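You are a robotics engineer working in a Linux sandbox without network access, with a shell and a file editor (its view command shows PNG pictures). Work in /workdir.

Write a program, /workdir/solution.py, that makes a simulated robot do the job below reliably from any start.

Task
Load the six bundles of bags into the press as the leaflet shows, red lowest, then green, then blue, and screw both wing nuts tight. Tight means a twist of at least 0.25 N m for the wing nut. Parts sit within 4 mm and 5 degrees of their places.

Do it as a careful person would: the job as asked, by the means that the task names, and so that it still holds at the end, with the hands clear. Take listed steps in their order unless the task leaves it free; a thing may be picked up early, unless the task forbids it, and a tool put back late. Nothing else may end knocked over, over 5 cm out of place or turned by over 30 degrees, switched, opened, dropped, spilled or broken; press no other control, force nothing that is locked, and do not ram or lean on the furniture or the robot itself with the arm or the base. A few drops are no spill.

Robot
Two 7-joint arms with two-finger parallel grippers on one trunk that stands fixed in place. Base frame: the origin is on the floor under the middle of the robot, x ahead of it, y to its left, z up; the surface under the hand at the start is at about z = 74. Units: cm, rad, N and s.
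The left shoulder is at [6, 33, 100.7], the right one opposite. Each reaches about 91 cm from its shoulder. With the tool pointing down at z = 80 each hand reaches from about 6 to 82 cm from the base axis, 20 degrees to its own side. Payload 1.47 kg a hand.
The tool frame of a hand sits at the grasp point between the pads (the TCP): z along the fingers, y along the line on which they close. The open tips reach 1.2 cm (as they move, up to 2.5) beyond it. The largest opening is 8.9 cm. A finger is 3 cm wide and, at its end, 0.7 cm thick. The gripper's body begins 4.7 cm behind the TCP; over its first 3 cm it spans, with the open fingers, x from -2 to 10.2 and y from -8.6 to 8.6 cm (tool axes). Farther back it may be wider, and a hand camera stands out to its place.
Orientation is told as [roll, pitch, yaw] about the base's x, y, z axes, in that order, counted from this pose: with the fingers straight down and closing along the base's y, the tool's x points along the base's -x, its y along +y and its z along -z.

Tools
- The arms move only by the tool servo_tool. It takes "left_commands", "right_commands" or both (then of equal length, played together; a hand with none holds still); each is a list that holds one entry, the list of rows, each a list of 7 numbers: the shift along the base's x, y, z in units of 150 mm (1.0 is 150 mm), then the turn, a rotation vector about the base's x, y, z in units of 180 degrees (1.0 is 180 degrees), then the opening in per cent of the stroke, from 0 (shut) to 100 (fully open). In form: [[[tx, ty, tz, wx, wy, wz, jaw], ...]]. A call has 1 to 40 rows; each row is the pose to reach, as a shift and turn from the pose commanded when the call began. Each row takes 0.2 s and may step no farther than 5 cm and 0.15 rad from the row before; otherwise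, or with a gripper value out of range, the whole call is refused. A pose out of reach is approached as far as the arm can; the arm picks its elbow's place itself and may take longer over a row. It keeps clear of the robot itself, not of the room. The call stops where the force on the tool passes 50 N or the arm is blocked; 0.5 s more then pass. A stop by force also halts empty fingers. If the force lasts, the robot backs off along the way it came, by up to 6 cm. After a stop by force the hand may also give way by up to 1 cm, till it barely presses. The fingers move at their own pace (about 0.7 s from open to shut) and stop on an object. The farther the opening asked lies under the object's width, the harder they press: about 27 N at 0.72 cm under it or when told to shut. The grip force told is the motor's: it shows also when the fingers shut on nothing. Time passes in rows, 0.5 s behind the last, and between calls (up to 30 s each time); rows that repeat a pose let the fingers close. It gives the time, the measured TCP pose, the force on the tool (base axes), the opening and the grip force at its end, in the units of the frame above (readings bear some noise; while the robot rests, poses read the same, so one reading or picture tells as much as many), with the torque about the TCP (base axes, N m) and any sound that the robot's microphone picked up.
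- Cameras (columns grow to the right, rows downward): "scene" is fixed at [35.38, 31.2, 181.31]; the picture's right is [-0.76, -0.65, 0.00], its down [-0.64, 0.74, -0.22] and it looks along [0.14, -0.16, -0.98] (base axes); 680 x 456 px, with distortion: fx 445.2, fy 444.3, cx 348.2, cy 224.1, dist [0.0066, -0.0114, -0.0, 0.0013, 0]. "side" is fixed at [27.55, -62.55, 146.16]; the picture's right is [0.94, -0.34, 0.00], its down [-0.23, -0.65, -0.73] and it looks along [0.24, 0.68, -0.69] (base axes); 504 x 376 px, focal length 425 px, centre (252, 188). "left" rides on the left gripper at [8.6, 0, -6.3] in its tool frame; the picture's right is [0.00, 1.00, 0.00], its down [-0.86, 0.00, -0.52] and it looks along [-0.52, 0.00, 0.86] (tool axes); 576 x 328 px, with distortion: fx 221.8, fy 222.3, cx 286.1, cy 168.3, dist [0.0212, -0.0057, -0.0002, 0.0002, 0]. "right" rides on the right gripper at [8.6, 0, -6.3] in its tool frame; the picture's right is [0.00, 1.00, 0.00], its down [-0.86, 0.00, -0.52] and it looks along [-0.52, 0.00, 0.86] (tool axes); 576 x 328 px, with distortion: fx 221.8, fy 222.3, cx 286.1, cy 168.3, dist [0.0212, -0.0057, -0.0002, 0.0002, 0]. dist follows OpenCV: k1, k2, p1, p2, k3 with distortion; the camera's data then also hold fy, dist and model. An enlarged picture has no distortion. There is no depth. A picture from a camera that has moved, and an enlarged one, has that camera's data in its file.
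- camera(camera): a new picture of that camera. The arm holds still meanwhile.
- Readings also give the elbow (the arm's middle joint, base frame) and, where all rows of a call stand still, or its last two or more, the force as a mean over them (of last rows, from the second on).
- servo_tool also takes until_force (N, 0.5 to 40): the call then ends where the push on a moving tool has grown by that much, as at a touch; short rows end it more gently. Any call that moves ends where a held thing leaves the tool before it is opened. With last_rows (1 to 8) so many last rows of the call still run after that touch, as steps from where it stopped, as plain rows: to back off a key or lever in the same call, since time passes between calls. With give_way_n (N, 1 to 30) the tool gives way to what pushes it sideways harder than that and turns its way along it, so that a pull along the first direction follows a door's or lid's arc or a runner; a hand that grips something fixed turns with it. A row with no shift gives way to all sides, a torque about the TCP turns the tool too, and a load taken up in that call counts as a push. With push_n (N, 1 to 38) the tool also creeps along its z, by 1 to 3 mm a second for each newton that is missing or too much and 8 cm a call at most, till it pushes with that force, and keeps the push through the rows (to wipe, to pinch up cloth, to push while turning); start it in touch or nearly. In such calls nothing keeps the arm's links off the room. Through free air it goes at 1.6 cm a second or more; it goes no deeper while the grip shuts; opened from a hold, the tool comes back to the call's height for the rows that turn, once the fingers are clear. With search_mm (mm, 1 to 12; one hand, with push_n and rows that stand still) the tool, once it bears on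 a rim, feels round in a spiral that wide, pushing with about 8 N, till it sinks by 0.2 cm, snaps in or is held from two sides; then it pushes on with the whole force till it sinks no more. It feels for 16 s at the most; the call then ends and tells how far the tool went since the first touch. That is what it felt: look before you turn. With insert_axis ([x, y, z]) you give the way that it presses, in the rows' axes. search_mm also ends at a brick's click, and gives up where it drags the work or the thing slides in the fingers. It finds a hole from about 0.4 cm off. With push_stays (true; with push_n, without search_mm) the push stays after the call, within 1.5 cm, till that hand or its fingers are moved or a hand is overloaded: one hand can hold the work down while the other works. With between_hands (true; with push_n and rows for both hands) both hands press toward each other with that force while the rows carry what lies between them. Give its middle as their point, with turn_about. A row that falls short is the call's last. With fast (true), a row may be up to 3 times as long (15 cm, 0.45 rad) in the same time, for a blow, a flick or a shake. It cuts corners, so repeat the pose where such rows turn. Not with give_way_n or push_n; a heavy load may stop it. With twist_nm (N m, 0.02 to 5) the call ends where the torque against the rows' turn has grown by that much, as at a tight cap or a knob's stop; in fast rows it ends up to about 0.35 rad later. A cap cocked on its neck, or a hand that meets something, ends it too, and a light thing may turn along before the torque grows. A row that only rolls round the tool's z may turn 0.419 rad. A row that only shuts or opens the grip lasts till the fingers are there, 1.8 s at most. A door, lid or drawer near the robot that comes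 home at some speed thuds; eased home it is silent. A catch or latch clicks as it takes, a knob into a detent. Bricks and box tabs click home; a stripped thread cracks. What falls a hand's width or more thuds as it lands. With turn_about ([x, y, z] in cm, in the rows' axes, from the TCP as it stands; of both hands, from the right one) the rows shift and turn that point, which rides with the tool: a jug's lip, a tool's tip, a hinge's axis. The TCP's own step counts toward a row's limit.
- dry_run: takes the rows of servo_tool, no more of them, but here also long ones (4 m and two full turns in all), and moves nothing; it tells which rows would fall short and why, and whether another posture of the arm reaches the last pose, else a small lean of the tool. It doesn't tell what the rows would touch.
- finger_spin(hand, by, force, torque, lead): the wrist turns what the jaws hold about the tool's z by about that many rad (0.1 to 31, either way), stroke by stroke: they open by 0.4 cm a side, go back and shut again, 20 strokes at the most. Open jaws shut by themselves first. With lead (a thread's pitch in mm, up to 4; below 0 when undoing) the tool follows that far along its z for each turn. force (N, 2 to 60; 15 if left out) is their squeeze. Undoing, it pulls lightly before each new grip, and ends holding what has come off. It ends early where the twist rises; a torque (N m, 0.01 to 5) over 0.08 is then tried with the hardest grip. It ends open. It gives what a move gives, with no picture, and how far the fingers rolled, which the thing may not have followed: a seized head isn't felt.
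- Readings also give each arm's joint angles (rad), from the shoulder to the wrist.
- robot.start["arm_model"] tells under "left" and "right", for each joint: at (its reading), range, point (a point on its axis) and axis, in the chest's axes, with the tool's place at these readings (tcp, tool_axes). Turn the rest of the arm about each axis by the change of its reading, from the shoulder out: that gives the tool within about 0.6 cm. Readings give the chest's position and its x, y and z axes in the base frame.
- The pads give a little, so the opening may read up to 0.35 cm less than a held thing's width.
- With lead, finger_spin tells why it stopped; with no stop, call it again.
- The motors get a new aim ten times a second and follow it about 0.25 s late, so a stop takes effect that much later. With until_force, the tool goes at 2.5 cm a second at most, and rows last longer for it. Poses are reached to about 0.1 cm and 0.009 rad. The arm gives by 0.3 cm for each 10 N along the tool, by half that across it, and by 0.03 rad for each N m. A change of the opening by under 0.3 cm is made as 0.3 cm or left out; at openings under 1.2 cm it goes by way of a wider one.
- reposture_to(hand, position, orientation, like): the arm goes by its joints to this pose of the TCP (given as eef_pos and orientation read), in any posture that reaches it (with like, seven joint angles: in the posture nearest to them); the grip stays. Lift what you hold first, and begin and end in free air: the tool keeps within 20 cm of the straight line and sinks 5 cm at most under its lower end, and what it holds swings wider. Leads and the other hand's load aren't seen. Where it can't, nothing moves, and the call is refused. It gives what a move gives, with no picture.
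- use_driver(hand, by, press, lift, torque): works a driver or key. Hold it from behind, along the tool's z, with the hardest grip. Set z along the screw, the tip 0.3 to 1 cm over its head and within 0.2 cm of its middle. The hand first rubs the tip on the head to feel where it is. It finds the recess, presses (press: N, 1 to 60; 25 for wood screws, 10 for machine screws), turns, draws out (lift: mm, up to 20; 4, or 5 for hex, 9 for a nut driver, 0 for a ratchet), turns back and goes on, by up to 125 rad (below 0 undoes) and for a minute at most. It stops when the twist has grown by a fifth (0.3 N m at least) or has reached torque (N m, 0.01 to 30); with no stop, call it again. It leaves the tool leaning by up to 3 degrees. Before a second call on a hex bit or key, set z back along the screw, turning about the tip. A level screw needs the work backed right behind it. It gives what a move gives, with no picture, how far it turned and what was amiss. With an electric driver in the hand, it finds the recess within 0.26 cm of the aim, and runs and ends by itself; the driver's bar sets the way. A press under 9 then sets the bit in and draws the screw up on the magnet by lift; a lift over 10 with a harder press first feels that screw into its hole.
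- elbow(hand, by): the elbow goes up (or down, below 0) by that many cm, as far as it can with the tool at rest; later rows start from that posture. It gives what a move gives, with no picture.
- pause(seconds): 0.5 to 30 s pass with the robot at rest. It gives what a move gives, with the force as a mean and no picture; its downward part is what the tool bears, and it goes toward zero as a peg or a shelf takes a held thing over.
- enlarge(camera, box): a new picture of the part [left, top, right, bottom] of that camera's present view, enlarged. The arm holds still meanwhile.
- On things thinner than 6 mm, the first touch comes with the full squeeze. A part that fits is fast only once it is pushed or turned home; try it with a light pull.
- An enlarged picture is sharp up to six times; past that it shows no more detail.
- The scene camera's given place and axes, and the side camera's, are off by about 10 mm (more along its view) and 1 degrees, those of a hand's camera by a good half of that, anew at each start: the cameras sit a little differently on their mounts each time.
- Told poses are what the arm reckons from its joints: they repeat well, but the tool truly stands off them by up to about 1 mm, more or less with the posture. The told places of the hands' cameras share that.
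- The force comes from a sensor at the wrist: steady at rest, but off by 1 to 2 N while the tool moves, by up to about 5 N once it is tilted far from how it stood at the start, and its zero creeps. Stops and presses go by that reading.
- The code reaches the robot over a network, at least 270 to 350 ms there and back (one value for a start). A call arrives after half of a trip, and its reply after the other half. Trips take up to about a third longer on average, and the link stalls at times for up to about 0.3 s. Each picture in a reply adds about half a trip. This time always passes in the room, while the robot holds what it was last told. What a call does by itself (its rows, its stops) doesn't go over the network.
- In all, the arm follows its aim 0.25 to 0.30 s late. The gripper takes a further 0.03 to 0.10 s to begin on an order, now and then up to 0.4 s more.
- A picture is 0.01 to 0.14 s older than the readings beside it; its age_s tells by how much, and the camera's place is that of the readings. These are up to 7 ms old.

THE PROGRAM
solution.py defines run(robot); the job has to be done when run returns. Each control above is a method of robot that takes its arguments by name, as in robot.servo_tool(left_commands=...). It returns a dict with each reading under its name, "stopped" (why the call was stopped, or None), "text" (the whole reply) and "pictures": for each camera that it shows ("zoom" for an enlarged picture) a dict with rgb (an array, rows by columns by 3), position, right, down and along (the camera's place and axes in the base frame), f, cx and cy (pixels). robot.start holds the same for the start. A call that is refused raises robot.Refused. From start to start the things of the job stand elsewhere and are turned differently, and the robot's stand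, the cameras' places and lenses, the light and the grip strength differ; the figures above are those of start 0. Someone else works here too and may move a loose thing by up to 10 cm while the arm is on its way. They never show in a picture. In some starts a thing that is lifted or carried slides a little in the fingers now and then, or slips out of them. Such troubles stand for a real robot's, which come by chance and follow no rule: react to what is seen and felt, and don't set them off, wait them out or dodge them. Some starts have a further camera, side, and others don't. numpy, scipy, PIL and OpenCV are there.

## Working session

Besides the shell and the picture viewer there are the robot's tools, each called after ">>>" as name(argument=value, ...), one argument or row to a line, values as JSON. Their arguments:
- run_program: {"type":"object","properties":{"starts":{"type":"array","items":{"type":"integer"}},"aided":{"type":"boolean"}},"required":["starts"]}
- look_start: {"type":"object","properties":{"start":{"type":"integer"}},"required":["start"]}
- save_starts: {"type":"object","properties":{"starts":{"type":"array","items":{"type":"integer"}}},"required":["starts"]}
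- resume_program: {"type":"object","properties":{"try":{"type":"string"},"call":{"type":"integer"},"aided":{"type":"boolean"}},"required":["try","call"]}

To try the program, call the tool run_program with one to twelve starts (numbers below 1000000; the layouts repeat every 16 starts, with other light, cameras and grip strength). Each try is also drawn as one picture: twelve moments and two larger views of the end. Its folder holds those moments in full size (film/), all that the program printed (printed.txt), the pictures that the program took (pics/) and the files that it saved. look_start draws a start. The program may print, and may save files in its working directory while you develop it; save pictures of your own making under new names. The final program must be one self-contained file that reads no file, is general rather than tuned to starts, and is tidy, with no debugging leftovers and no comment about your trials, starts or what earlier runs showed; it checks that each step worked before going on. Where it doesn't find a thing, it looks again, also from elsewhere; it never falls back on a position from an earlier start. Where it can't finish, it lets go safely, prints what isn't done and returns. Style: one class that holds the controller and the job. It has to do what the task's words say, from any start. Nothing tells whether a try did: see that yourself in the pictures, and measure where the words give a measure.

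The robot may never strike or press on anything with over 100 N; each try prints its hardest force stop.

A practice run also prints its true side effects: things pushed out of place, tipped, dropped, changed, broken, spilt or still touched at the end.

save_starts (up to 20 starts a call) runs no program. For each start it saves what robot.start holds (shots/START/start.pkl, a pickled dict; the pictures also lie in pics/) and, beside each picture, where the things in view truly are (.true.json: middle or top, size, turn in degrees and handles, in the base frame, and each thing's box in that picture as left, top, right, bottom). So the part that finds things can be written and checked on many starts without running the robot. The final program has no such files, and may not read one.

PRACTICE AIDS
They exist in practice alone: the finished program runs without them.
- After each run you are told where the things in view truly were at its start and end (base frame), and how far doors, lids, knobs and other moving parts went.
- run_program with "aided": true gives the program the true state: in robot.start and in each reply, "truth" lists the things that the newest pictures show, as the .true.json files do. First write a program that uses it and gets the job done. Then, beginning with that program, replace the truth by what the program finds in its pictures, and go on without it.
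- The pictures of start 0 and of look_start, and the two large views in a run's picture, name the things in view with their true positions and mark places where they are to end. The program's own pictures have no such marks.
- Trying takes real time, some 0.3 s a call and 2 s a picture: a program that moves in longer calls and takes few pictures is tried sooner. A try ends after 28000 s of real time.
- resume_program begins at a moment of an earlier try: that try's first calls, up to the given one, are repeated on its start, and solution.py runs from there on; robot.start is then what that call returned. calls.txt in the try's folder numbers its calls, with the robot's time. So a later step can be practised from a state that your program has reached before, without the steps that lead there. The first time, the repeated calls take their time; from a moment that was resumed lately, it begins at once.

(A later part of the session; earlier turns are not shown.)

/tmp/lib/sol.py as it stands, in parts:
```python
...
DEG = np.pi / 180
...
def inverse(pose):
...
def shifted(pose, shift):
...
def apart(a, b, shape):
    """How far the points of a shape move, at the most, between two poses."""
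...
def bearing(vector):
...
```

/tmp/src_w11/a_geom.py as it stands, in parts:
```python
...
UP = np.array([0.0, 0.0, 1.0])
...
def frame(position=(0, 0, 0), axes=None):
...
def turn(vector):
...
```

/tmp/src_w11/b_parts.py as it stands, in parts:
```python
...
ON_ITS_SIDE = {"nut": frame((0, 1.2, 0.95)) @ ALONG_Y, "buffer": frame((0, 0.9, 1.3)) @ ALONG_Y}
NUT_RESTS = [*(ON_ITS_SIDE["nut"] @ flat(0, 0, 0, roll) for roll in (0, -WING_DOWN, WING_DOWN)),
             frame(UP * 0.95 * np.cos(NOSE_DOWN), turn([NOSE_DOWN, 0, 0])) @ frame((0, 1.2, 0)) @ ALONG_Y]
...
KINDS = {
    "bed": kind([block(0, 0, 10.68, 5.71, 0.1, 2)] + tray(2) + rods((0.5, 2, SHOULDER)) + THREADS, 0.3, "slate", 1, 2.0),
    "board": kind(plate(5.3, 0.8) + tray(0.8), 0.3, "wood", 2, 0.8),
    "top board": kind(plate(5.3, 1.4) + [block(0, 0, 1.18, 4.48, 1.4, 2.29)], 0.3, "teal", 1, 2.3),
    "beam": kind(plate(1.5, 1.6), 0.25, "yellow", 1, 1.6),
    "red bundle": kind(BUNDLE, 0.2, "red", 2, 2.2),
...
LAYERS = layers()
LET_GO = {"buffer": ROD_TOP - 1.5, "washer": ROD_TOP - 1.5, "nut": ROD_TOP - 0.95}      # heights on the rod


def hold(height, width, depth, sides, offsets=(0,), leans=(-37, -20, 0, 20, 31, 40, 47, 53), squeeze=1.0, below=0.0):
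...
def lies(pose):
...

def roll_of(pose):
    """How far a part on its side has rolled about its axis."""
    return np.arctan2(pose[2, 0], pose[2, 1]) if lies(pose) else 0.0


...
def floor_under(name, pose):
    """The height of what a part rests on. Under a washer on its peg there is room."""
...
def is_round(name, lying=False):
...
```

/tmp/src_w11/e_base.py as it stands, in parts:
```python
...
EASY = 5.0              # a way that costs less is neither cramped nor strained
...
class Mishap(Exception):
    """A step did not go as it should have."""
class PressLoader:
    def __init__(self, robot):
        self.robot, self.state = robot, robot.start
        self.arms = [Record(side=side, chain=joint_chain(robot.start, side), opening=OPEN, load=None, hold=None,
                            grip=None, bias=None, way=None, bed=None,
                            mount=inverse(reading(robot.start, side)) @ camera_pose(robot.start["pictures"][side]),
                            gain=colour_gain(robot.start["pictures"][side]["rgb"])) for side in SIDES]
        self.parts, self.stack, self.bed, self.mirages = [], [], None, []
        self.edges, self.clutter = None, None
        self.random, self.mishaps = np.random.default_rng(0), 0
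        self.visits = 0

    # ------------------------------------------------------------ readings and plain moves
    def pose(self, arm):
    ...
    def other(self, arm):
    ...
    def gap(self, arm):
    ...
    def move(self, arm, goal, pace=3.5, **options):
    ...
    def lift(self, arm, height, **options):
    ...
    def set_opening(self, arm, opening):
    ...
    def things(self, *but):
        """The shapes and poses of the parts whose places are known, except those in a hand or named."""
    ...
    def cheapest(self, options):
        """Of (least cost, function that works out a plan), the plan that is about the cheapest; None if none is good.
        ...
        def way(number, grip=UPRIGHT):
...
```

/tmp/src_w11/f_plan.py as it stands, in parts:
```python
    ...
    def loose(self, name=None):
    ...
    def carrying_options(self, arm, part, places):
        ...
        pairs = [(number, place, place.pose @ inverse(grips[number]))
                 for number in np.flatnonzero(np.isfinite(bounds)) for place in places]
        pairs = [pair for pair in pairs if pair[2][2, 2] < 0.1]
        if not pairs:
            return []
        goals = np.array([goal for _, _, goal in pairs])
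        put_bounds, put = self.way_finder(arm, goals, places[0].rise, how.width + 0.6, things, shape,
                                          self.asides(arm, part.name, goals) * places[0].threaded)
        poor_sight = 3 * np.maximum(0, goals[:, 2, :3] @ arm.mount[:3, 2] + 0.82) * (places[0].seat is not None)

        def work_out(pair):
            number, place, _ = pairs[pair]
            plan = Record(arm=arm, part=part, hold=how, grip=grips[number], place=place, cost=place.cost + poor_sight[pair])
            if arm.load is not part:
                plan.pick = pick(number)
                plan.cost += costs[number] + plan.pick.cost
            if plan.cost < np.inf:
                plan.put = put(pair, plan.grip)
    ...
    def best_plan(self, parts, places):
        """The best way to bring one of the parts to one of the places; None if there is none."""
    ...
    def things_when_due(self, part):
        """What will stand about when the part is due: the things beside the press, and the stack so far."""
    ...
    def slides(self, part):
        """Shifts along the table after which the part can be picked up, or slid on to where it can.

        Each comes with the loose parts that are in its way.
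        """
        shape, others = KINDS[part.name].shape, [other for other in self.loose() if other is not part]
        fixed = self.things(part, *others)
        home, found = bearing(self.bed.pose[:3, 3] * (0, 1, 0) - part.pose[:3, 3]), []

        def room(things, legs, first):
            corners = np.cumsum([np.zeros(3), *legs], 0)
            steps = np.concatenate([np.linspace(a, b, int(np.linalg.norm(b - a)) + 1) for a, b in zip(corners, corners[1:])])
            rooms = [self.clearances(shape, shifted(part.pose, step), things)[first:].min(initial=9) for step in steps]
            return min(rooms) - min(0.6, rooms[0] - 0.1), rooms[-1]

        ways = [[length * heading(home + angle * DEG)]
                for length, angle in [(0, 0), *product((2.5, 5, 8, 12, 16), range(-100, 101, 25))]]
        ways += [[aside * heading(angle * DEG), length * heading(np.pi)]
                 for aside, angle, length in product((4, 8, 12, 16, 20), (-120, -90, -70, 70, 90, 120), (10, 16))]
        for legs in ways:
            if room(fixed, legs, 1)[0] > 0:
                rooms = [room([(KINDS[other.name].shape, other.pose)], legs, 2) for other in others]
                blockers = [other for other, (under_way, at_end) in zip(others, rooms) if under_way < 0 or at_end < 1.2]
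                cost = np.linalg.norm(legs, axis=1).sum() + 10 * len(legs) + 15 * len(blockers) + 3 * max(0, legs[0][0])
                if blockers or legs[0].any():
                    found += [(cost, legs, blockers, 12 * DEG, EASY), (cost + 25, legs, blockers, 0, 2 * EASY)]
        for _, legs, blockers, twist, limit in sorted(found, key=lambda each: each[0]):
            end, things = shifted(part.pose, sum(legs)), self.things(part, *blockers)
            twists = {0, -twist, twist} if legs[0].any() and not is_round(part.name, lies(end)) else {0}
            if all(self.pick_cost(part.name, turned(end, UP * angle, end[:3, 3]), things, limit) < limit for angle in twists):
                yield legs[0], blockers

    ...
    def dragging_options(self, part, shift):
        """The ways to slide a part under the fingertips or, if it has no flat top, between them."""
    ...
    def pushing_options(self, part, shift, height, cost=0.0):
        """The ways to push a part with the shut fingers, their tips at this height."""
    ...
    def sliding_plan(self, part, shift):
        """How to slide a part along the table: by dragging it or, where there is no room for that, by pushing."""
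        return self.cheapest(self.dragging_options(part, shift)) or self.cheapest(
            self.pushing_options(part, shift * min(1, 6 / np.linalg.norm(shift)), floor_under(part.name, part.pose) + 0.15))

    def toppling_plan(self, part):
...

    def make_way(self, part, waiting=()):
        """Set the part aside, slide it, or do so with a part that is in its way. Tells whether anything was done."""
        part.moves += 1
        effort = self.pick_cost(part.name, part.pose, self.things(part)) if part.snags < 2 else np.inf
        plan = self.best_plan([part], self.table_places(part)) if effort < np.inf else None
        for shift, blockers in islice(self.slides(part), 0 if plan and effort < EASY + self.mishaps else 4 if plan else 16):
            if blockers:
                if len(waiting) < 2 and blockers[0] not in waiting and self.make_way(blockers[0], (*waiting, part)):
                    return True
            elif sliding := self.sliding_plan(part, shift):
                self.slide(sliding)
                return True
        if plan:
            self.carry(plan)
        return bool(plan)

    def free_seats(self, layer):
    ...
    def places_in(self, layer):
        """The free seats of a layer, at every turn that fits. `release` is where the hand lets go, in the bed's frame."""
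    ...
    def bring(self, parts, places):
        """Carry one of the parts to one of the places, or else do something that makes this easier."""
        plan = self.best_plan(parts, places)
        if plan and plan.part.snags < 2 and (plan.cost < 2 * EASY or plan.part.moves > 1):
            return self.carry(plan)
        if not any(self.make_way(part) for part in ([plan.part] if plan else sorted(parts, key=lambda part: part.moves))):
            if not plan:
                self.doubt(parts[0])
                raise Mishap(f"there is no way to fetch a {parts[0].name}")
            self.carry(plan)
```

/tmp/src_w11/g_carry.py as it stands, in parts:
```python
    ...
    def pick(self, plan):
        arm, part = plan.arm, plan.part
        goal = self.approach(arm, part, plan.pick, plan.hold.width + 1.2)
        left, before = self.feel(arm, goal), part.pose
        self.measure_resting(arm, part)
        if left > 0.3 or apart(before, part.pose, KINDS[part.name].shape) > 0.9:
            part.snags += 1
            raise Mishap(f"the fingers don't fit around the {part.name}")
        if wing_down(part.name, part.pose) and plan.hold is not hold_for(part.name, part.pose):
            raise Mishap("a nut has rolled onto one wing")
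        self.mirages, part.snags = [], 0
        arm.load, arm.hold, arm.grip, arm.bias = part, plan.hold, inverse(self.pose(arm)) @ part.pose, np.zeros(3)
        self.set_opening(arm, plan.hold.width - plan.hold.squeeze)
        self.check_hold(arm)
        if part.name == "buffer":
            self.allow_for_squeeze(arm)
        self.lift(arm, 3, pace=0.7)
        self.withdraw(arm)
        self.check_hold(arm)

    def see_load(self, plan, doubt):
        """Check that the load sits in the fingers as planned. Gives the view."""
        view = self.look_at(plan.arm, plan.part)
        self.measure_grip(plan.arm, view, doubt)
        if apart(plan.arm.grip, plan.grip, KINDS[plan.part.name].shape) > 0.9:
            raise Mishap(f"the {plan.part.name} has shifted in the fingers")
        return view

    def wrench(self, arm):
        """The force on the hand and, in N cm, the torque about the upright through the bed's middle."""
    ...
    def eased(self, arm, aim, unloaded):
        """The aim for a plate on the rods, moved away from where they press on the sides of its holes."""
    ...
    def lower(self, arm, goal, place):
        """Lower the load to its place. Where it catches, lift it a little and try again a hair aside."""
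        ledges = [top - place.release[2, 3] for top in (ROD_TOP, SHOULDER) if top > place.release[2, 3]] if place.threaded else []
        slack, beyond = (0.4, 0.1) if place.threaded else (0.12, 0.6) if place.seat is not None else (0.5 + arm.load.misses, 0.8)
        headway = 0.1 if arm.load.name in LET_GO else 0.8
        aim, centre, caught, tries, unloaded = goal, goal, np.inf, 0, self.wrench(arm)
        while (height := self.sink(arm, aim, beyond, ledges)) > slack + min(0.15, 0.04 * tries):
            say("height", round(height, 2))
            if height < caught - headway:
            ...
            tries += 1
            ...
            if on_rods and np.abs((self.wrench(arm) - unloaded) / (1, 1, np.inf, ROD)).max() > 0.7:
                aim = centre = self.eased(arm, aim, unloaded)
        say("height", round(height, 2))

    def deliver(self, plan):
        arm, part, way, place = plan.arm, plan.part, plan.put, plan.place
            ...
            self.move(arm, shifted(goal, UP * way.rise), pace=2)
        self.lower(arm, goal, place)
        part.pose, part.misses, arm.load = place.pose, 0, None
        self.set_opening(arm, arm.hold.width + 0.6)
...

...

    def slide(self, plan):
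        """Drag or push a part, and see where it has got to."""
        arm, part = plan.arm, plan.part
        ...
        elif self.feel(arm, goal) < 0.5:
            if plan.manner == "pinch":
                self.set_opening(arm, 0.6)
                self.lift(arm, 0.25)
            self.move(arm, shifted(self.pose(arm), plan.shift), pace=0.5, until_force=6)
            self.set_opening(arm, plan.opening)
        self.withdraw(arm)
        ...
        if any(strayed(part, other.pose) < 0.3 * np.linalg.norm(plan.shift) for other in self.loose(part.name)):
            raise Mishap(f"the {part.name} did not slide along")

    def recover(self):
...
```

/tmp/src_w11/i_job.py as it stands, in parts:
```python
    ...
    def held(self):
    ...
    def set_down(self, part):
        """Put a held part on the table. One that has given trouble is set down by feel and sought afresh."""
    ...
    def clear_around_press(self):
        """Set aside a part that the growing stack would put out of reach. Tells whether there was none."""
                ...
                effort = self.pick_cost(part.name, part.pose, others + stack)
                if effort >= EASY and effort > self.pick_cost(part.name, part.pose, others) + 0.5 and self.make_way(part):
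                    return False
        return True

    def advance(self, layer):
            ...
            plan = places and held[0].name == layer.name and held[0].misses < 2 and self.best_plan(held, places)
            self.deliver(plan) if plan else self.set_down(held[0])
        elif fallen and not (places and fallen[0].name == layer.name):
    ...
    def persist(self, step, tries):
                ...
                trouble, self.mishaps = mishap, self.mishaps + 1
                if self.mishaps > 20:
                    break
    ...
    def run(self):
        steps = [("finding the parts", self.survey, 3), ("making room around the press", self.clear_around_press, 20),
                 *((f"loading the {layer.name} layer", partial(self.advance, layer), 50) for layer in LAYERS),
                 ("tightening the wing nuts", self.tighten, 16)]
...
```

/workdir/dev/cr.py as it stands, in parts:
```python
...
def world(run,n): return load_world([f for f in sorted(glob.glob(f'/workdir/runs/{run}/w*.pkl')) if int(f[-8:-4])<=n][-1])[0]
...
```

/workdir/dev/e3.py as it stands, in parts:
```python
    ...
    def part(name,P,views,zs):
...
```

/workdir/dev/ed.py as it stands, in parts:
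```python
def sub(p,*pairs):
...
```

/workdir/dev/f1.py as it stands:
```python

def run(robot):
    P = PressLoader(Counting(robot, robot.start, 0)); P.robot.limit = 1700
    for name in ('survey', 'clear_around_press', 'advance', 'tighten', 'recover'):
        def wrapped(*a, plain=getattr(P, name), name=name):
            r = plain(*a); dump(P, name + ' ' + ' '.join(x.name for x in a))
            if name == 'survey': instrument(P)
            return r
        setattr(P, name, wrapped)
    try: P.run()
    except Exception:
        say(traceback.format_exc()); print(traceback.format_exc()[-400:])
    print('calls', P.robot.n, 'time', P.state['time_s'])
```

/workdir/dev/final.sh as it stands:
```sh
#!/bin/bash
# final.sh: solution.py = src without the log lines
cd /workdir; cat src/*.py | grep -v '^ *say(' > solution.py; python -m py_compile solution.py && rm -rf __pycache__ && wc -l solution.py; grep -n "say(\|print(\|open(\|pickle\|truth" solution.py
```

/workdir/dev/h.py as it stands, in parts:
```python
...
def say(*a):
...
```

```bash
cd /workdir/dev; cat > e12.py <<'EOF'
from ed import *
S='/workdir/src/'
sub(S+'f_plan.py',
("""        poor_sight = 3 * np.maximum(0, goals[:, 2, :3] @ arm.mount[:3, 2] + 0.82) * (places[0].seat is not None)
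""","""        sight = goals[:, 2, :3] @ arm.mount[:3, 2]
        poor_sight = 3 * np.maximum(0, sight + 0.82) + 25 * np.maximum(0, sight + STEEP_SIGHT.get(part.name, 0))
        poor_sight *= places[0].seat is not None
"""),
("""        home, found = bearing(self.bed.pose[:3, 3] * (0, 1, 0) - part.pose[:3, 3]), []
""","""        home, found = bearing(self.bed.pose[:3, 3] * (0, 1, 0) - part.pose[:3, 3]), []
        margin, stack = max(-0.3, 0.6 - 0.15 * self.mishaps), self.things_when_due(part)[1]
"""),
("return min(rooms) - min(0.6, rooms[0] - 0.1), rooms[-1]","return min(rooms) - min(margin, rooms[0] - 0.1), rooms[-1]"),
("""                if blockers or legs[0].any():
""","""                cost += 5 * self.idle_slides * self.random.random()
                if blockers or legs[0].any():
"""),
("shifted(part.pose, sum(legs)), self.things(part, *blockers)","shifted(part.pose, sum(legs)), self.things(part, *blockers) + stack"),
("""        \"\"\"How to slide a part along the table: by dragging it or, where there is no room for that, by pushing.\"\"\"
        return self.cheapest(self.dragging_options(part, shift)) or self.cheapest(
            self.pushing_options(part, shift * min(1, 6 / np.linalg.norm(shift)), floor_under(part.name, part.pose) + 0.15))
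""","""        \"\"\"How to slide a part along the table: by dragging it or, where that has no room or has just failed, by pushing.\"\"\"
        ways = [partial(self.dragging_options, part, shift),
                partial(self.pushing_options, part, shift * min(1, 6 / np.linalg.norm(shift)), floor_under(part.name, part.pose) + 0.15)]
        return self.cheapest(ways[self.idle_slides % 2]()) or self.cheapest(ways[1 - self.idle_slides % 2]())
"""),
("""    def make_way(self, part, waiting=()):
        \"\"\"Set the part aside, slide it, or do so with a part that is in its way. Tells whether anything was done.\"\"\"
""","""    def make_way(self, part, waiting=(), bearable=EASY):
        \"\"\"Set the part aside, slide it, or do so with a part that is in its way. Tells whether anything was done.

        It is carried rather than slid if the effort of picking it up is bearable.
        \"\"\"
"""),
("0 if plan and effort < EASY + self.mishaps else","0 if plan and effort < bearable + self.mishaps else"),
)
sub(S+'b_parts.py',
("""      # heights on the rod
""","""      # heights on the rod
STEEP_SIGHT = {"buffer": 0.7, "washer": 0.7, "nut": 0.45}       # sine of how steeply the camera should look down on them there
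"""))
sub(S+'e_base.py',("        self.visits = 0\n","        self.visits, self.idle_slides = 0, 0\n"))
sub(S+'i_job.py',
("+ 0.5 and self.make_way(part):\n                    return False","+ 0.5:\n                    if self.make_way(part, bearable=2 * EASY):\n                        return False"),
("self.deliver(plan) if plan else self.set_down(held[0])","self.deliver(plan) if plan and plan.cost < 3 * EASY else self.set_down(held[0])"),
("if self.mishaps > 20:","if self.mishaps > 30:"),
("partial(self.advance, layer), 50)","partial(self.advance, layer), 60)"))
sub(S+'g_carry.py',
("""            raise Mishap("a nut has rolled onto one wing")
""","""            raise Mishap("a nut has rolled onto one wing")
        if tilted(inverse(self.pose(arm)) @ part.pose, plan.grip):
            raise Mishap(f"the {part.name} has tilted")
"""),
("        if apart(plan.arm.grip, plan.grip, KINDS[plan.part.name].shape) > 0.9:","        if apart(plan.arm.grip, plan.grip, KINDS[plan.part.name].shape) > 0.9 or tilted(plan.arm.grip, plan.grip):"),
("""    def slide(self, plan):
""","""    def pinch(self, arm):
        \"\"\"Shut the fingers bit by bit and ease them off the table. Tells whether they stay clear of all that is fixed.\"\"\"
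        unloaded = self.wrench(arm)
        while arm.opening > max(0.7, self.gap(arm) - 0.8):
            self.set_opening(arm, max(0.6, arm.opening - 0.5))
            if np.linalg.norm((self.wrench(arm) - unloaded)[:3]) > 15:
                return False
        return not self.lift(arm, 0.25, until_force=10)

    def slide(self, plan):
"""),
("""            if plan.manner == "pinch":
                self.set_opening(arm, 0.6)
                self.lift(arm, 0.25)
            self.move(arm, shifted(self.pose(arm), plan.shift), pace=0.5, until_force=6)
""","""            if plan.manner == "push" or self.pinch(arm):
                self.move(arm, shifted(self.pose(arm), plan.shift), pace=0.5, until_force=6)
"""),
("""            raise Mishap(f"the {part.name} did not slide along")
""","""            self.idle_slides += 1
            raise Mishap(f"the {part.name} did not slide along")
        self.idle_slides = 0
"""))
sub(S+'b_parts.py',("""def roll_of(pose):""","""def tilted(pose, other):
    \"\"\"Whether a part's axis points clearly another way at the one pose than at the other.\"\"\"
    return pose[:3, 2] @ other[:3, 2] < np.cos(14 * DEG)


def roll_of(pose):"""))
EOF
cp /tmp/lib/sol.py /tmp/lib/sol_old.py; python e12.py && ./build.sh h.py f1.py 2>&1 | tail -3; cd /workdir; dev/build.sh dev/h.py dev/f1.py; cat dev/util.py | head -40; ls runs | tail -70 | tr '\n' ' '
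```

```text
cat: h.py: No such file or directory
cat: f1.py: No such file or directory
2096 solution.py
2195 solution.py
import sys,pickle,glob,json,time
sys.path.insert(0,'/tmp/lib')
from sol import *
np.set_printoptions(precision=3,suppress=True,linewidth=170)
def mkv(pic,D=np.eye(4)):
    img=pic['rgb']; fy=pic.get('fy',pic['f'])
    if pic.get('dist') is not None:
        K=np.array([[pic['f'],0,pic['cx']-.5],[0,fy,pic['cy']-.5],[0,0,1]])
        mx,my=cv2.initUndistortRectifyMap(K,np.array(pic['dist'],float),None,K,img.shape[1::-1],cv2.CV_32FC1)
        img=cv2.remap(img,mx,my,cv2.INTER_CUBIC,borderMode=cv2.BORDER_REPLICATE)
    told=frame(pic['position'],Rotation.from_matrix(np.c_[pic['right'],pic['down'],pic['along']]).as_matrix())
    return Record(rgb=img,focal=np.array([pic['f'],fy]),centre=np.array([pic['cx'],pic['cy']])-.5,told=told,pose=told@D,blockers=[])
def draw(v,items,sc=1,blockers=()):
    im=cv2.resize(v.rgb[:,:,::-1],None,fx=sc,fy=sc,interpolation=cv2.INTER_CUBIC).copy()
    for m,T in items:
        for u in (outline_in_view(v,m,T,np.eye(3),blockers).pixels+.5)*sc:
            im[max(0,int(u[1]-.5)):int(u[1]+1.5),max(0,int(u[0]-.5)):int(u[0]+1.5)]=(255,0,255)
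    return im
def grid(ims,cols):
    H=max(i.shape[0] for i in ims); W=max(i.shape[1] for i in ims)
    M=np.zeros(((len(ims)+cols-1)//cols*H,cols*W,3),np.uint8)
    for k,i in enumerate(ims): M[k//cols*H:k//cols*H+i.shape[0],k%cols*W:k%cols*W+i.shape[1]]=i
    return M
def ps(T): return f'{T[:3,3]} {np.degrees(Rotation.from_matrix(T[:3,:3]).as_euler("xyz")).round(2)}'
def p6(T): return f'{T[:3,3]} {np.degrees(turn_of(T[:3,:3])).round(2)}'
NAMES={'press bed':'bed','press board':'board','top board':'top board','press beam':'beam','red banded bundle':'red bundle','green banded bundle':'green bundle','blue banded bundle':'blue bundle','rubber buffer':'buffer','washer':'washer','wing nut':'nut'}
import types
def convert(x, to, memo):
    if id(x) in memo: return memo[id(x)]
    if isinstance(x, (Record, types.SimpleNamespace)):
        y = memo[id(x)] = to(); vars(y).update({k: convert(v, to, memo) for k, v in vars(x).items()}); return y
    if type(x) in (list, tuple): return type(x)(convert(v, to, memo) for v in x)
    if type(x) is dict: return {k: convert(v, to, memo) for k, v in x.items()}
    return x
def save(obj, path): pickle.dump(convert(obj, types.SimpleNamespace, {}), open(path, 'wb'))
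def load(path): return convert(pickle.load(open(path, 'rb')), Record, {})
def load_world(path):
    D=load(path)
    P=PressLoader.__new__(PressLoader); P.__dict__.update(D['world']); P.robot=Record(start=D.get('start')); vars(P).setdefault('mirages',[]); P.random,P.mishaps=np.random.default_rng(0),0; P.clutter=P.clutter.astype(float); [vars(p).setdefault(k,0) for p in P.parts for k in ('moves','misses','snags')]; [vars(a).setdefault('bed',P.bed.pose) for a in P.arms]
    return P,D
021_start1 022_start33 022_start36 022_start37 022_start39 022_start41 022_start42 022_start43 022_start45 022_start46 022_start47 023_start48 023_start49 023_start50 023_start51 023_start52 023_start53 023_start54 023_start55 023_start56 023_start57 026_start48 026_start57 026_start58 026_start59 026_start60 026_start61 026_start62 026_start63 026_start64 026_start68 027_start65 027_start66 027_start67 027_start69 027_start70 027_start71 027_start73 027_start79 028_start67 028_start71 028_start74 028_start76 029_start100 029_start101 029_start102 029_start103 029_start104 029_start105 029_start106 029_start107 029_start108 029_start109 029_start110 029_start111 030_start108 031_start108 031_start124 032_start1008 032_start1009 032_start1010 032_start1011 032_start1012 032_start1013 032_start1014 032_start1015 032_start1016 032_start1017 032_start1018 032_start1019 
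```

```bash
cd /workdir/dev; sed -i "s/vars(P).setdefault('mirages',\[\]);/vars(P).setdefault('mirages',[]); P.idle_slides=0;/" util.py; cat > z4.py <<'EOF'
from cr import *
import re,sol
for run in sys.argv[1:]:
    dumps=re.findall(r'## dump (\d+) (.*)',open(f'/workdir/runs/{run}/log.txt').read())
    for n,tag in dumps:
        P=world(run,int(n))
        L=next((l for l in LAYERS if P.free_seats(l)),None)
        if L is None or L.name not in LET_GO or P.held() or not P.loose(L.name): continue
        t=time.time(); pl=P.best_plan(P.loose(L.name),P.places_in(L))
        a=pl and pl.put.goal[2,:3]@pl.arm.mount[:3,2]
        line=f'{run} {n} {L.name} '+(f'lying={lies(pl.part.pose)} cost {pl.cost:.1f} a {a:.2f}' if pl else 'None')
        if pl and pl.cost>7:
            keep=dict(STEEP_SIGHT); STEEP_SIGHT.update({k:-1 for k in keep}); po=P.best_plan(P.loose(L.name),P.places_in(L)); STEEP_SIGHT.update(keep)
            line+=f'   OLD cost {po.cost:.1f} a {po.put.goal[2,:3]@po.arm.mount[:3,2]:.2f}'
        print(line,f'{time.time()-t:.0f}s',flush=True)
EOF
export OMP_NUM_THREADS=1 OPENBLAS_NUM_THREADS=1
(timeout 280 python z4.py 027_start66 027_start65 029_start105 029_start100 029_start101 029_start102 029_start103 029_start104 > /tmp/o1 2>&1 &
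timeout 280 python z4.py 026_start64 028_start67 029_start106 029_start107 031_start124 029_start109 029_start110 029_start111 > /tmp/o2 2>&1; wait); cat /tmp/o1 /tmp/o2
```

```text
027_start66 508 buffer lying=False cost 0.9 a -1.00 6s
027_start66 532 buffer lying=False cost 1.0 a -0.99 1s
027_start66 552 buffer None 1s
027_start66 572 buffer lying=True cost 35.9 a 0.52   OLD cost 5.4 a 0.52 3s
027_start66 596 washer lying=False cost 0.7 a -0.98 2s
027_start66 619 washer lying=False cost 1.9 a -0.99 1s
027_start66 641 nut lying=True cost 0.4 a -0.78 3s
027_start66 660 nut lying=True cost 1.1 a -0.52 1s
027_start66 676 nut lying=True cost 1.5 a -0.52 1s
027_start66 683 nut lying=True cost 1.1 a -0.52 1s
027_start66 699 nut lying=False cost 0.0 a -0.85 3s
027_start66 724 nut None 0s
027_start66 731 nut lying=True cost 0.9 a -0.78 0s
027_start65 531 buffer lying=False cost 0.0 a -0.86 3s
027_start65 552 buffer lying=False cost 0.2 a -0.98 4s
027_start65 575 buffer lying=True cost 0.3 a -0.78 2s
027_start65 599 washer lying=False cost 0.5 a -0.98 2s
027_start65 616 washer lying=False cost 1.4 a -1.00 2s
027_start65 640 washer None 1s
027_start65 652 washer None 1s
027_start65 652 washer None 1s
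027_start65 664 washer None 1s
027_start65 664 washer None 1s
027_start65 676 washer lying=False cost 0.2 a -0.98 1s
027_start65 676 washer lying=False cost 0.2 a -0.98 1s
027_start65 700 nut lying=True cost 1.1 a -0.78 2s
027_start65 717 nut lying=False cost 0.4 a -0.98 2s
027_start65 734 nut lying=True cost 31.9 a 0.51   OLD cost 8.0 a 0.51 4s
027_start65 761 nut lying=True cost 31.9 a 0.51   OLD cost 8.0 a 0.51 2s
027_start65 768 nut lying=True cost 31.4 a 0.51   OLD cost 7.5 a 0.51 3s
027_start65 786 nut lying=False cost 0.6 a -1.00 2s
029_start105 358 buffer lying=False cost 0.5 a -0.98 5s
029_start105 387 buffer lying=False cost 2.8 a -0.93 0s
029_start105 411 washer lying=False cost 0.6 a -0.98 2s
029_start105 433 washer lying=False cost 1.1 a -0.98 1s
029_start105 455 nut lying=True cost 0.5 a -0.77 3s
029_start105 478 nut lying=True cost 1.5 a -0.77 1s
029_start100 406 buffer lying=False cost 1.3 a -1.00 4s
029_start100 429 buffer lying=False cost 2.1 a -0.99 1s
029_start100 453 washer lying=False cost 0.6 a -0.98 2s
029_start100 476 washer lying=False cost 2.2 a -0.96 1s
029_start100 500 nut lying=True cost 0.4 a -0.78 2s
029_start100 523 nut lying=True cost 1.3 a -0.52 0s
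029_start101 338 buffer lying=False cost 0.0 a -0.86 4s
029_start101 361 buffer lying=False cost 0.2 a -0.85 1s
029_start101 385 washer lying=False cost 0.7 a -0.98 2s
029_start101 407 washer lying=False cost 1.5 a -1.00 1s
029_start101 429 nut lying=True cost 0.7 a -0.78 2s
029_start101 453 nut None 1s
029_start101 473 nut lying=True cost 28.7 a 0.51   OLD cost 4.6 a 0.51 4s
029_start101 484 nut lying=True cost 29.0 a 0.52   OLD cost 4.9 a 0.52 1s
029_start102 300 buffer lying=False cost 0.0 a -0.86 2s
029_start102 323 buffer lying=False cost 2.6 a -0.96 0s
029_start102 348 washer lying=False cost 0.6 a -0.98 2s
029_start102 370 washer lying=False cost 1.6 a -1.00 1s
029_start102 392 nut lying=True cost 0.4 a -0.78 2s
029_start102 414 nut lying=True cost 1.3 a -0.52 0s
029_start103 338 buffer lying=False cost 0.5 a -0.86 3s
029_start103 361 buffer lying=False cost 0.2 a -0.98 1s
029_start103 385 washer lying=False cost 1.2 a -0.98 3s
029_start103 407 washer lying=False cost 1.4 a -1.00 1s
029_start103 429 nut lying=True cost 1.5 a -0.52 2s
029_start103 458 nut lying=True cost 28.7 a 0.52   OLD cost 4.4 a 0.52 0s
029_start104 314 buffer lying=False cost 0.0 a -0.86 4s
029_start104 337 buffer lying=False cost 1.4 a -1.00 2s
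029_start104 368 washer lying=False cost 0.8 a -0.98 2s
029_start104 390 washer lying=False cost 2.0 a -0.99 1s
029_start104 412 nut lying=True cost 1.0 a -0.78 3s
029_start104 435 nut lying=True cost 1.7 a -0.52 0s
026_start64 582 buffer lying=False cost 0.1 a -0.86 4s
026_start64 605 buffer lying=False cost 1.0 a -0.98 2s
026_start64 623 buffer lying=False cost 0.8 a -1.00 2s
026_start64 649 washer lying=False cost 0.7 a -0.98 2s
026_start64 676 washer lying=False cost 1.0 a -0.98 3s
026_start64 724 washer lying=False cost 1.0 a -0.98 1s
026_start64 741 washer lying=False cost 0.6 a -0.98 2s
026_start64 747 washer lying=False cost 0.7 a -1.00 18s
026_start64 761 washer lying=False cost 1.1 a -1.00 19s
026_start64 776 washer lying=False cost 1.0 a -1.00 20s
026_start64 798 washer lying=False cost 1.6 a -0.98 8s
026_start64 820 nut None 0s
026_start64 835 nut None 0s
026_start64 850 nut None 0s
026_start64 869 nut lying=True cost 28.5 a 0.51   OLD cost 4.4 a 0.51 2s
026_start64 897 nut None 0s
026_start64 913 nut None 0s
026_start64 932 nut lying=True cost 28.9 a 0.51   OLD cost 4.9 a 0.51 1s
029_start106 320 buffer lying=False cost 0.4 a -0.86 4s
029_start106 343 buffer lying=False cost 0.3 a -0.85 1s
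029_start106 375 washer lying=False cost 0.5 a -0.98 2s
029_start106 397 washer lying=False cost 0.6 a -0.98 1s
029_start106 419 nut lying=True cost 1.0 a -0.78 1s
029_start106 442 nut None 0s
029_start106 457 nut None 0s
029_start106 477 nut lying=True cost 2.5 a -0.52 2s
029_start106 488 nut lying=True cost 2.4 a -0.52 1s
029_start107 381 buffer lying=False cost 0.4 a -0.86 3s
029_start107 437 buffer lying=False cost 3.0 a -0.93 1s
029_start107 462 washer lying=False cost 0.7 a -0.98 2s
029_start107 486 washer lying=False cost 0.5 a -0.98 1s
029_start107 508 nut lying=True cost 0.4 a -0.78 3s
029_start107 531 nut lying=True cost 0.4 a -0.78 1s
031_start124 295 buffer lying=False cost 0.5 a -1.00 4s
031_start124 320 buffer lying=False cost 1.2 a -1.00 2s
031_start124 347 washer lying=False cost 0.7 a -0.98 3s
031_start124 369 washer lying=False cost 2.6 a -1.00 1s
031_start124 391 nut None 0s
031_start124 410 nut lying=True cost 28.8 a 0.51   OLD cost 4.7 a 0.51 7s
031_start124 424 nut lying=True cost 29.0 a 0.52   OLD cost 4.8 a 0.52 2s
031_start124 453 nut None 0s
031_start124 469 nut lying=True cost 3.5 a -0.51 0s
029_start109 334 buffer lying=False cost 0.2 a -0.85 4s
029_start109 358 buffer lying=False cost 0.7 a -1.00 3s
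029_start109 414 washer lying=False cost 0.6 a -0.98 2s
029_start109 436 washer lying=False cost 1.4 a -1.00 1s
029_start109 458 nut lying=True cost 1.4 a -0.52 0s
029_start109 481 nut None 0s
029_start109 498 nut lying=True cost 3.4 a -0.59 1s
029_start110 286 buffer lying=False cost 0.5 a -1.00 5s
029_start110 310 buffer lying=False cost 1.4 a -0.86 2s
029_start110 336 washer lying=False cost 0.8 a -0.98 2s
029_start110 359 washer lying=False cost 1.9 a -0.99 2s
029_start110 381 nut lying=True cost 2.1 a -0.52 1s
029_start110 404 nut lying=True cost 2.8 a -0.93 0s
029_start111 372 buffer lying=False cost 0.3 a -0.98 3s
029_start111 397 buffer lying=False cost 1.0 a -1.00 2s
029_start111 422 washer lying=False cost 0.6 a -0.98 2s
029_start111 444 washer lying=False cost 1.3 a -0.98 1s
029_start111 466 nut lying=True cost 0.9 a -0.53 1s
029_start111 497 nut lying=True cost 2.5 a -0.53 0s
```

```bash
cd /workdir; show(){ echo "=== $1 $2"; awk -v a=$2 -v b=$3 '/^[0-9]+ /{n=$1} n>=a && n<=b && /^##/ && !/fit (rods|strip)/' runs/$1/log.txt | cut -c1-130 | grep -E "MISHAP|seat|dump|height" | tr '\n' ';' | sed 's/## //g' | cut -c1-900; echo; }; show 027_start66 572 600; show 027_start65 734 790; show 029_start101 473 520; show 029_start103 458 500; show 026_start64 869 960; show 031_start124 410 495
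```

```text
=== 027_start66 572
dump 572 advance buffer;height -0.09;seat buffer 0.85 48 [ 0.02 -0.06 -0.07] 0.3;dump 596 advance buffer;

=== 027_start65 734
dump 734 recover ;height -0.07;seat nut 0.95 262 [ 0.    0.02 -0.29] 0.2;dump 761 advance nut;MISHAP the nut has rolled;dump 768 recover ;MISHAP test drop;dump 786 recover ;

=== 029_start101 473
dump 473 advance nut;MISHAP a nut has rolled onto one wing;dump 484 recover ;height -0.01;seat nut 0.9 227 [-0.03 -0.01 -0.06] 0.8;dump 507 advance nut;nut height 0.67 turned 0.0;

=== 029_start103 458
dump 458 advance nut;height 1.18;height 1.16;height 1.14;height 1.15;height 1.17;height -0.07;seat nut 0.9 171 [ 0.26 -0.22 -0.14] 2.1;dump 492 advance nut;nut height 0.78 turned 0.0;

=== 026_start64 869
dump 869 advance nut;height -0.05;seat nut 0.92 198 [-0.    0.01 -0.25] 1.0;dump 897 advance nut;dump 913 advance nut;height -0.01;dump 932 advance nut;height -0.02;seat nut 0.86 203 [-0.02  0.06 -0.33] 1.2;dump 956 advance nut;

=== 031_start124 410
dump 410 advance nut;MISHAP a nut has rolled onto one wing;dump 424 recover ;height -0.13;seat nut 0.85 197 [ 0.07 -0.08 -0.19] 1.1;dump 453 advance nut;dump 469 advance nut;MISHAP the nut has shifted in the fingers;dump 484 recover ;height -0.09;seat nut 0.9 264 [-0.03 -0.07 -0.17] 0.3;
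```

```bash
cd /workdir/dev; cat > e13.py <<'EOF'
from ed import *
S='/workdir/src/'
sub(S+'f_plan.py',
("""        sight = goals[:, 2, :3] @ arm.mount[:3, 2]
        poor_sight = 3 * np.maximum(0, sight + 0.82) + 25 * np.maximum(0, sight + STEEP_SIGHT.get(part.name, 0))
        poor_sight *= places[0].seat is not None
""","""        sight = goals[:, 2, :3] @ arm.mount[:3, 2]
        poor_sight = 3 * np.maximum(0, sight + 0.82) + 25 * np.clip(sight + 0.7, 0, 0.5) * is_round(part.name)
        poor_sight *= places[0].seat is not None
"""),
("""        plan = self.best_plan(parts, places)
        if plan and plan.part.snags""","""        plan = self.best_plan(parts, places)
        for part in parts:
            if part.name == "buffer" and lies(part.pose) and not (plan and plan.cost < 2 * EASY):
                part.pose = part.pose @ END_FOR_END
                plan = self.best_plan(parts, places)
        if plan and plan.part.snags"""))
sub(S+'b_parts.py',
("""STEEP_SIGHT = {"buffer": 0.7, "washer": 0.7, "nut": 0.45}       # sine of how steeply the camera should look down on them there
""",""),
("NUT_RESTS = [","END_FOR_END = frame(UP * 1.8, turn([0, np.pi, 0]))             # a buffer is alike at both ends\nNUT_RESTS = ["))
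EOF
python e13.py; cd /workdir; dev/build.sh dev/h.py dev/f1.py; cd dev; cat > z5.py <<'EOF'
from cr import *
import re
class Stop(Exception): pass
def dry(P):
    def carry(pl): print('   CARRY',pl.part.name,pl.part.pose[:3,3],'->',pl.place.pose[:3,3],'cost',round(pl.cost,1),'a',round(pl.put.goal[2,:3]@pl.arm.mount[:3,2],2)); pl.part.pose=pl.place.pose
    def slide(pl): print('   SLIDE',pl.part.name,pl.part.pose[:3,3],pl.shift,pl.manner,round(pl.cost,1)); pl.part.pose=shifted(pl.part.pose,pl.shift); pl.part.moves=0
    P.carry,P.slide=carry,slide
if __name__=='__main__':
  for run in sys.argv[1:]:
    n=int(re.findall(r'## dump (\d+)',open(f'/workdir/runs/{run}/log.txt').read())[0])
    P=world(run,n); dry(P); t=time.time(); print(run)
    for k in range(8):
        if P.clear_around_press(): break
    print('   done',round(time.time()-t),flush=True)
EOF
export OMP_NUM_THREADS=1 OPENBLAS_NUM_THREADS=1
cat > z6.py <<'EOF'
from z5 import *
P=world('027_start66',572); dry(P); L=next(l for l in LAYERS if P.free_seats(l)); P.bring(P.loose(L.name),P.places_in(L))
EOF
(timeout 280 sh -c "python z6.py; python z5.py 027_start65 023_start49 027_start66 029_start105 029_start100 029_start101 029_start102 029_start103 029_start104" > /tmp/o1 2>&1 &
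timeout 280 python z5.py 026_start64 028_start67 029_start106 029_start107 031_start124 029_start109 029_start110 029_start111 > /tmp/o2 2>&1; wait); cat /tmp/o1 /tmp/o2
```

```text
2199 solution.py
   CARRY buffer [51.722 20.537 75.3  ] -> [65.259 24.181 90.7  ] cost 0.4 a -0.78
027_start65
   CARRY green bundle [74.793  8.007 73.975] -> [39.  2. 74.] cost 5.9 a -1.0
   done 7
023_start49
   CARRY green bundle [74.693  7.931 73.988] -> [39.  2. 74.] cost 7.3 a -0.62
   done 7
027_start66
   CARRY blue bundle [64.688 31.166 74.001] -> [39.  5. 74.] cost 4.1 a -0.98
   CARRY buffer [75.773  7.132 73.996] -> [54. 14. 74.] cost 1.6 a -0.99
   CARRY buffer [74.903 21.957 73.998] -> [51.  8. 74.] cost 1.6 a -0.85
   done 38
029_start105
   CARRY buffer [71.784  9.948 73.999] -> [48.  2. 74.] cost 1.6 a -0.98
   done 20
029_start100
   CARRY blue bundle [61.933 20.126 73.963] -> [48. 14. 74.] cost 3.0 a -1.0
   CARRY buffer [73.201  8.585 73.997] -> [51.  5. 74.] cost 2.0 a -0.64
   done 26
029_start101
   CARRY buffer [72.485 -1.295 73.996] -> [36.  2. 74.] cost 2.5 a -1.0
   CARRY buffer [72.433  5.007 73.997] -> [36. -4. 74.] cost 2.4 a -0.63
   done 37
029_start102
   CARRY blue bundle [63.757 20.83  73.981] -> [51. 11. 74.] cost 3.4 a -1.0
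   CARRY buffer [74.871  5.366 74.   ] -> [42.  8. 74.] cost 1.7 a -0.98
   done 21
029_start103
   CARRY buffer [76.046 -1.965 73.997] -> [39.  5. 74.] cost 2.0 a -1.0
   done 14
029_start104
   CARRY buffer [73.626 18.913 73.995] -> [54. 14. 74.] cost 1.5 a -0.86
   CARRY buffer [74.197 12.773 73.998] -> [54.  8. 74.] cost 1.7 a -0.98
   done 35
026_start64
   CARRY blue bundle [63.612 26.417 73.981] -> [48.  2. 74.] cost 4.0 a -1.0
   CARRY buffer [73.668  8.19  73.997] -> [54. 11. 74.] cost 2.8 a -0.98
   CARRY buffer [73.862 17.469 73.998] -> [36. 20. 74.] cost 2.3 a -0.63
   done 40
028_start67
   done 3
029_start106
   CARRY buffer [73.544  9.05  74.001] -> [48.  2. 74.] cost 2.2 a -0.63
   done 21
029_start107
   CARRY buffer [73.797 10.489 73.998] -> [48. 17. 74.] cost 2.5 a -0.63
   done 18
031_start124
   CARRY buffer [73.648  2.188 73.998] -> [54.  8. 74.] cost 5.1 a -0.98
   done 17
029_start109
   CARRY beam [75.043 21.027 74.028] -> [54. 14. 74.] cost 5.0 a -0.85
   CARRY buffer [74.822 -2.099 73.997] -> [51. -1. 74.] cost 1.5 a -1.0
   done 21
029_start110
   done 2
029_start111
   CARRY blue bundle [63.345 21.192 73.967] -> [33. -4. 74.] cost 2.5 a -0.98
   CARRY buffer [74.144 -4.163 73.996] -> [54. 14. 74.] cost 5.1 a -1.0
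   done 24
```

```bash
cd /workdir/dev; cat > e14.py <<'EOF'
from ed import *
S='/workdir/src/'
sub(S+'g_carry.py',
("""Where it catches, lift it a little and try again a hair aside.\"\"\"""","""Where it catches, lift it and try again a hair aside. Tells whether it caught.\"\"\""""),
("""                aim = centre = self.eased(arm, aim, unloaded)
        say("height", round(height, 2))
""","""                aim = centre = self.eased(arm, aim, unloaded)
        say("height", round(height, 2))
        return caught < np.inf
"""),
("""        self.lower(arm, goal, place)
""","""        if self.lower(arm, goal, place) and place.threaded and part.name in LET_GO:
            self.see_load(plan, 1.0)
"""))
EOF
python e14.py; cd /workdir; dev/build.sh dev/h.py dev/f1.py; ls runs/032_start1008 | head; tail -32 runs/032_start1008/printed.txt; tail -42 runs/032_start1008/calls.txt | cut -c1-200
```

```text
2201 solution.py
calls.txt
film
film.png
pics
printed.txt
solution.py
Trouble: stopped in row 7 (left hand): the held thing left the tool; the commanded pose is now the measured one.
Trouble: the beam has shifted in the fingers.
Trouble: stopped in row 8 (right hand): the held thing left the tool; the commanded pose is now the measured one.
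Trouble: stopped in row 1 (right hand): the force on the tool passed its limit at 50 N (the readings are from after the stop); the commanded pose is now the measured one.
Trouble: stopped (right hand): the held thing left the tool; the commanded pose is now the measured one.
Trouble: stopped in row 4 (left hand): the held thing left the tool; the commanded pose is now the measured one.
Trouble: the nut is not in the fingers.
Trouble: stopped in row 3 (left hand): the force on the tool passed its limit at 52 N (the readings are from after the stop); the commanded pose is now the measured one.
Trouble: stopped (right hand): the held thing left the tool; the commanded pose is now the measured one.
Trouble: stopped (right hand): the held thing left the tool; the commanded pose is now the measured one.
Trouble: stopped in row 4 (right hand): the held thing left the tool; the commanded pose is now the measured one.
Trouble: the nut is not as it was.
Trouble: a nut has rolled onto one wing.
Trouble: stopped in row 5 (left hand): the held thing left the tool; the commanded pose is now the measured one.
Trouble: the nut did not slide along.
Trouble: the nut did not slide along.
Trouble: the nut did not slide along.
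Trouble: the nut did not slide along.
Trouble: the nut did not slide along.
Trouble: the nut did not slide along.
Trouble: the nut is not as it was.
Trouble: there is no way to fetch a nut.
Trouble: the nut is not as it was.
Trouble: there is no way to fetch a nut.
Giving up, as there is no way to fetch a nut. Not done: loading the nut layer, tightening the wing nuts.
929 2535.3 s servo_tool
930 2536.9 s servo_tool
931 2538.6 s servo_tool
932 2541.0 s servo_tool
933 2543.4 s servo_tool
934 2545.0 s servo_tool
935 2548.1 s reposture_to
936 2548.4 s camera
937 2563.1 s pause
938 2564.4 s reposture_to
939 2564.7 s camera
940 2583.2 s servo_tool
941 2586.2 s reposture_to
942 2588.6 s servo_tool
943 2588.9 s enlarge
944 2598.4 s pause
945 2600.9 s servo_tool
946 2602.3 s servo_tool
947 2605.5 s reposture_to
948 2605.8 s camera
949 2637.8 s pause
950 2639.1 s reposture_to
951 2639.4 s camera
952 2656.0 s reposture_to
953 2657.3 s servo_tool
954 2659.8 s reposture_to
955 2662.2 s servo_tool
956 2662.5 s enlarge
957 2672.9 s pause
958 2675.4 s servo_tool
959 2677.0 s servo_tool
960 2679.3 s reposture_to
961 2679.6 s camera
962 2698.5 s reposture_to
963 2701.3 s reposture_to
964 2703.1 s reposture_to
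965 2703.5 s camera
966 2718.1 s reposture_to
967 2719.9 s reposture_to
968 2723.2 s reposture_to
969 2723.6 s camera
970 2756.9 s reposture_to
```

```bash
cd /workdir/dev; cat > z7.py <<'EOF'
from z5 import *
for run,n in [a.split(':') for a in sys.argv[1:]]:
  for idle in (0,1):
    P=world(run,int(n)); dry(P); P.idle_slides=idle; P.mishaps=3*idle; L=next(l for l in LAYERS if P.free_seats(l)); t=time.time(); print(run,n,idle)
    try: P.bring(P.loose(L.name),P.places_in(L))
    except Mishap as e: print('   MISHAP',e)
    print('   ',round(time.time()-t),flush=True)
EOF
export OMP_NUM_THREADS=1 OPENBLAS_NUM_THREADS=1
(timeout 200 python z7.py 026_start64:820 026_start64:897 027_start66:552 027_start66:724 029_start101:453 > /tmp/o1 2>&1 &
timeout 200 python z7.py 027_start65:640 029_start106:442 031_start124:391 031_start124:453 029_start109:481 > /tmp/o2 2>&1; wait); cat /tmp/o1 /tmp/o2; python names.py
```

```text
026_start64 820 0
   SLIDE nut [ 80.969 -20.551  74.948] [  0. -12.   0.] pinch 0.5
    2
026_start64 820 1
   SLIDE nut [ 80.969 -20.551  74.948] [ 0.  -6.6  0. ] push 0.4
    2
026_start64 897 0
   SLIDE nut [ 80.95  -14.115  74.95 ] [  0. -20.   0.] pinch 1.7
    2
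026_start64 897 1
   SLIDE nut [ 80.95  -14.115  74.95 ] [ 0.  -6.6  0. ] push 1.1
    2
027_start66 552 0
   CARRY buffer [51.773 10.346 75.298] -> [65.259 24.181 90.7  ] cost 1.6 a -0.93
    4
027_start66 552 1
   CARRY buffer [51.773 10.346 75.298] -> [65.259 24.181 90.7  ] cost 1.7 a -0.93
    4
027_start66 724 0
   SLIDE nut [ 77.862 -27.893  74.95 ] [-1.465  2.026  0.   ] pinch 1.1
    1
027_start66 724 1
   SLIDE nut [ 77.862 -27.893  74.95 ] [-5.232 -1.996  0.   ] push 1.1
    1
029_start101 453 0
   CARRY nut [ 64.513 -40.596  74.944] -> [46.8    4.993 74.95 ] cost 0.9 a -0.62
    4
029_start101 453 1
   CARRY nut [ 64.513 -40.596  74.944] -> [46.8    4.993 74.95 ] cost 0.9 a -0.62
    4
027_start65 640 0
   MISHAP there is no way to fetch a washer
    36
027_start65 640 1
   MISHAP there is no way to fetch a washer
    34
029_start106 442 0
   SLIDE nut [ 80.657 -26.074  74.954] [  0. -20.   0.] pinch 1.9
    2
029_start106 442 1
   SLIDE nut [ 80.657 -26.074  74.954] [ 0.  -6.6  0. ] push 1.1
    2
031_start124 391 0
   CARRY nut [ 87.855 -28.536  74.952] -> [49.8    7.982 74.95 ] cost 2.3 a -0.99
    2
031_start124 391 1
   CARRY nut [ 87.855 -28.536  74.952] -> [49.8    7.982 74.95 ] cost 2.3 a -0.99
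    2
031_start124 453 0
   SLIDE nut [ 71.692 -26.529  74.947] [-2.242  1.107  0.   ] pinch 4.2
    2
031_start124 453 1
   SLIDE nut [ 71.692 -26.529  74.947] [-2.289 -1.006  0.   ] pinch 4.1
    2
029_start109 481 0
   SLIDE nut [ 83.634 -21.984  74.947] [  0. -16.   0.] pinch 1.2
    1
029_start109 481 1
   SLIDE nut [ 83.634 -21.984  74.947] [ 0.  -6.6  0. ] push 9.7
    2
unknown self attrs set()
unused methods {'__init__', '__getattr__'}
undefined set()
unused {None, 'json', '_', 'fill', 'ft', 'p6', 'restore', 'sys', 'time'}
```

```bash
cd /workdir; dev/final.sh; python -c "import ast;ast.parse(open('solution.py').read())"; grep -c "say(" solution.py; awk 'length>135' solution.py; cp solution.py /tmp/sol_033.py; wc -l solution.py
```

```text
2092 solution.py
2052:                print(f"Trouble: {mishap}.")
2084:                    print(f"Giving up, as {mishap}. Not done: {', '.join(name for name, *_ in steps[number:])}.")
2087:            print("The press is loaded and both wing nuts are tight.")
0
                partial(self.pushing_options, part, shift * min(1, 6 / np.linalg.norm(shift)), floor_under(part.name, part.pose) + 0.15)]
2092 solution.py
```

```bash
cd /workdir/dev; python - <<'EOF'
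from ed import *
sub('/workdir/src/f_plan.py',("""        ways = [partial(self.dragging_options, part, shift),
                partial(self.pushing_options, part, shift * min(1, 6 / np.linalg.norm(shift)), floor_under(part.name, part.pose) + 0.15)]
""","""        short, height = shift * min(1, 6 / np.linalg.norm(shift)), floor_under(part.name, part.pose) + 0.15
        ways = [partial(self.dragging_options, part, shift), partial(self.pushing_options, part, short, height)]
"""))
EOF
cd /workdir; dev/build.sh dev/h.py dev/f1.py; cd dev; python z7.py 026_start64:820; cd ..; dev/final.sh; cp solution.py /tmp/sol_033.py
```

```text
2201 solution.py
026_start64 820 0
   SLIDE nut [ 80.969 -20.551  74.948] [  0. -12.   0.] pinch 0.5
    2
026_start64 820 1
   SLIDE nut [ 80.969 -20.551  74.948] [ 0.  -6.6  0. ] push 0.4
    2
2092 solution.py
2052:                print(f"Trouble: {mishap}.")
2084:                    print(f"Giving up, as {mishap}. Not done: {', '.join(name for name, *_ in steps[number:])}.")
2087:            print("The press is loaded and both wing nuts are tight.")
```

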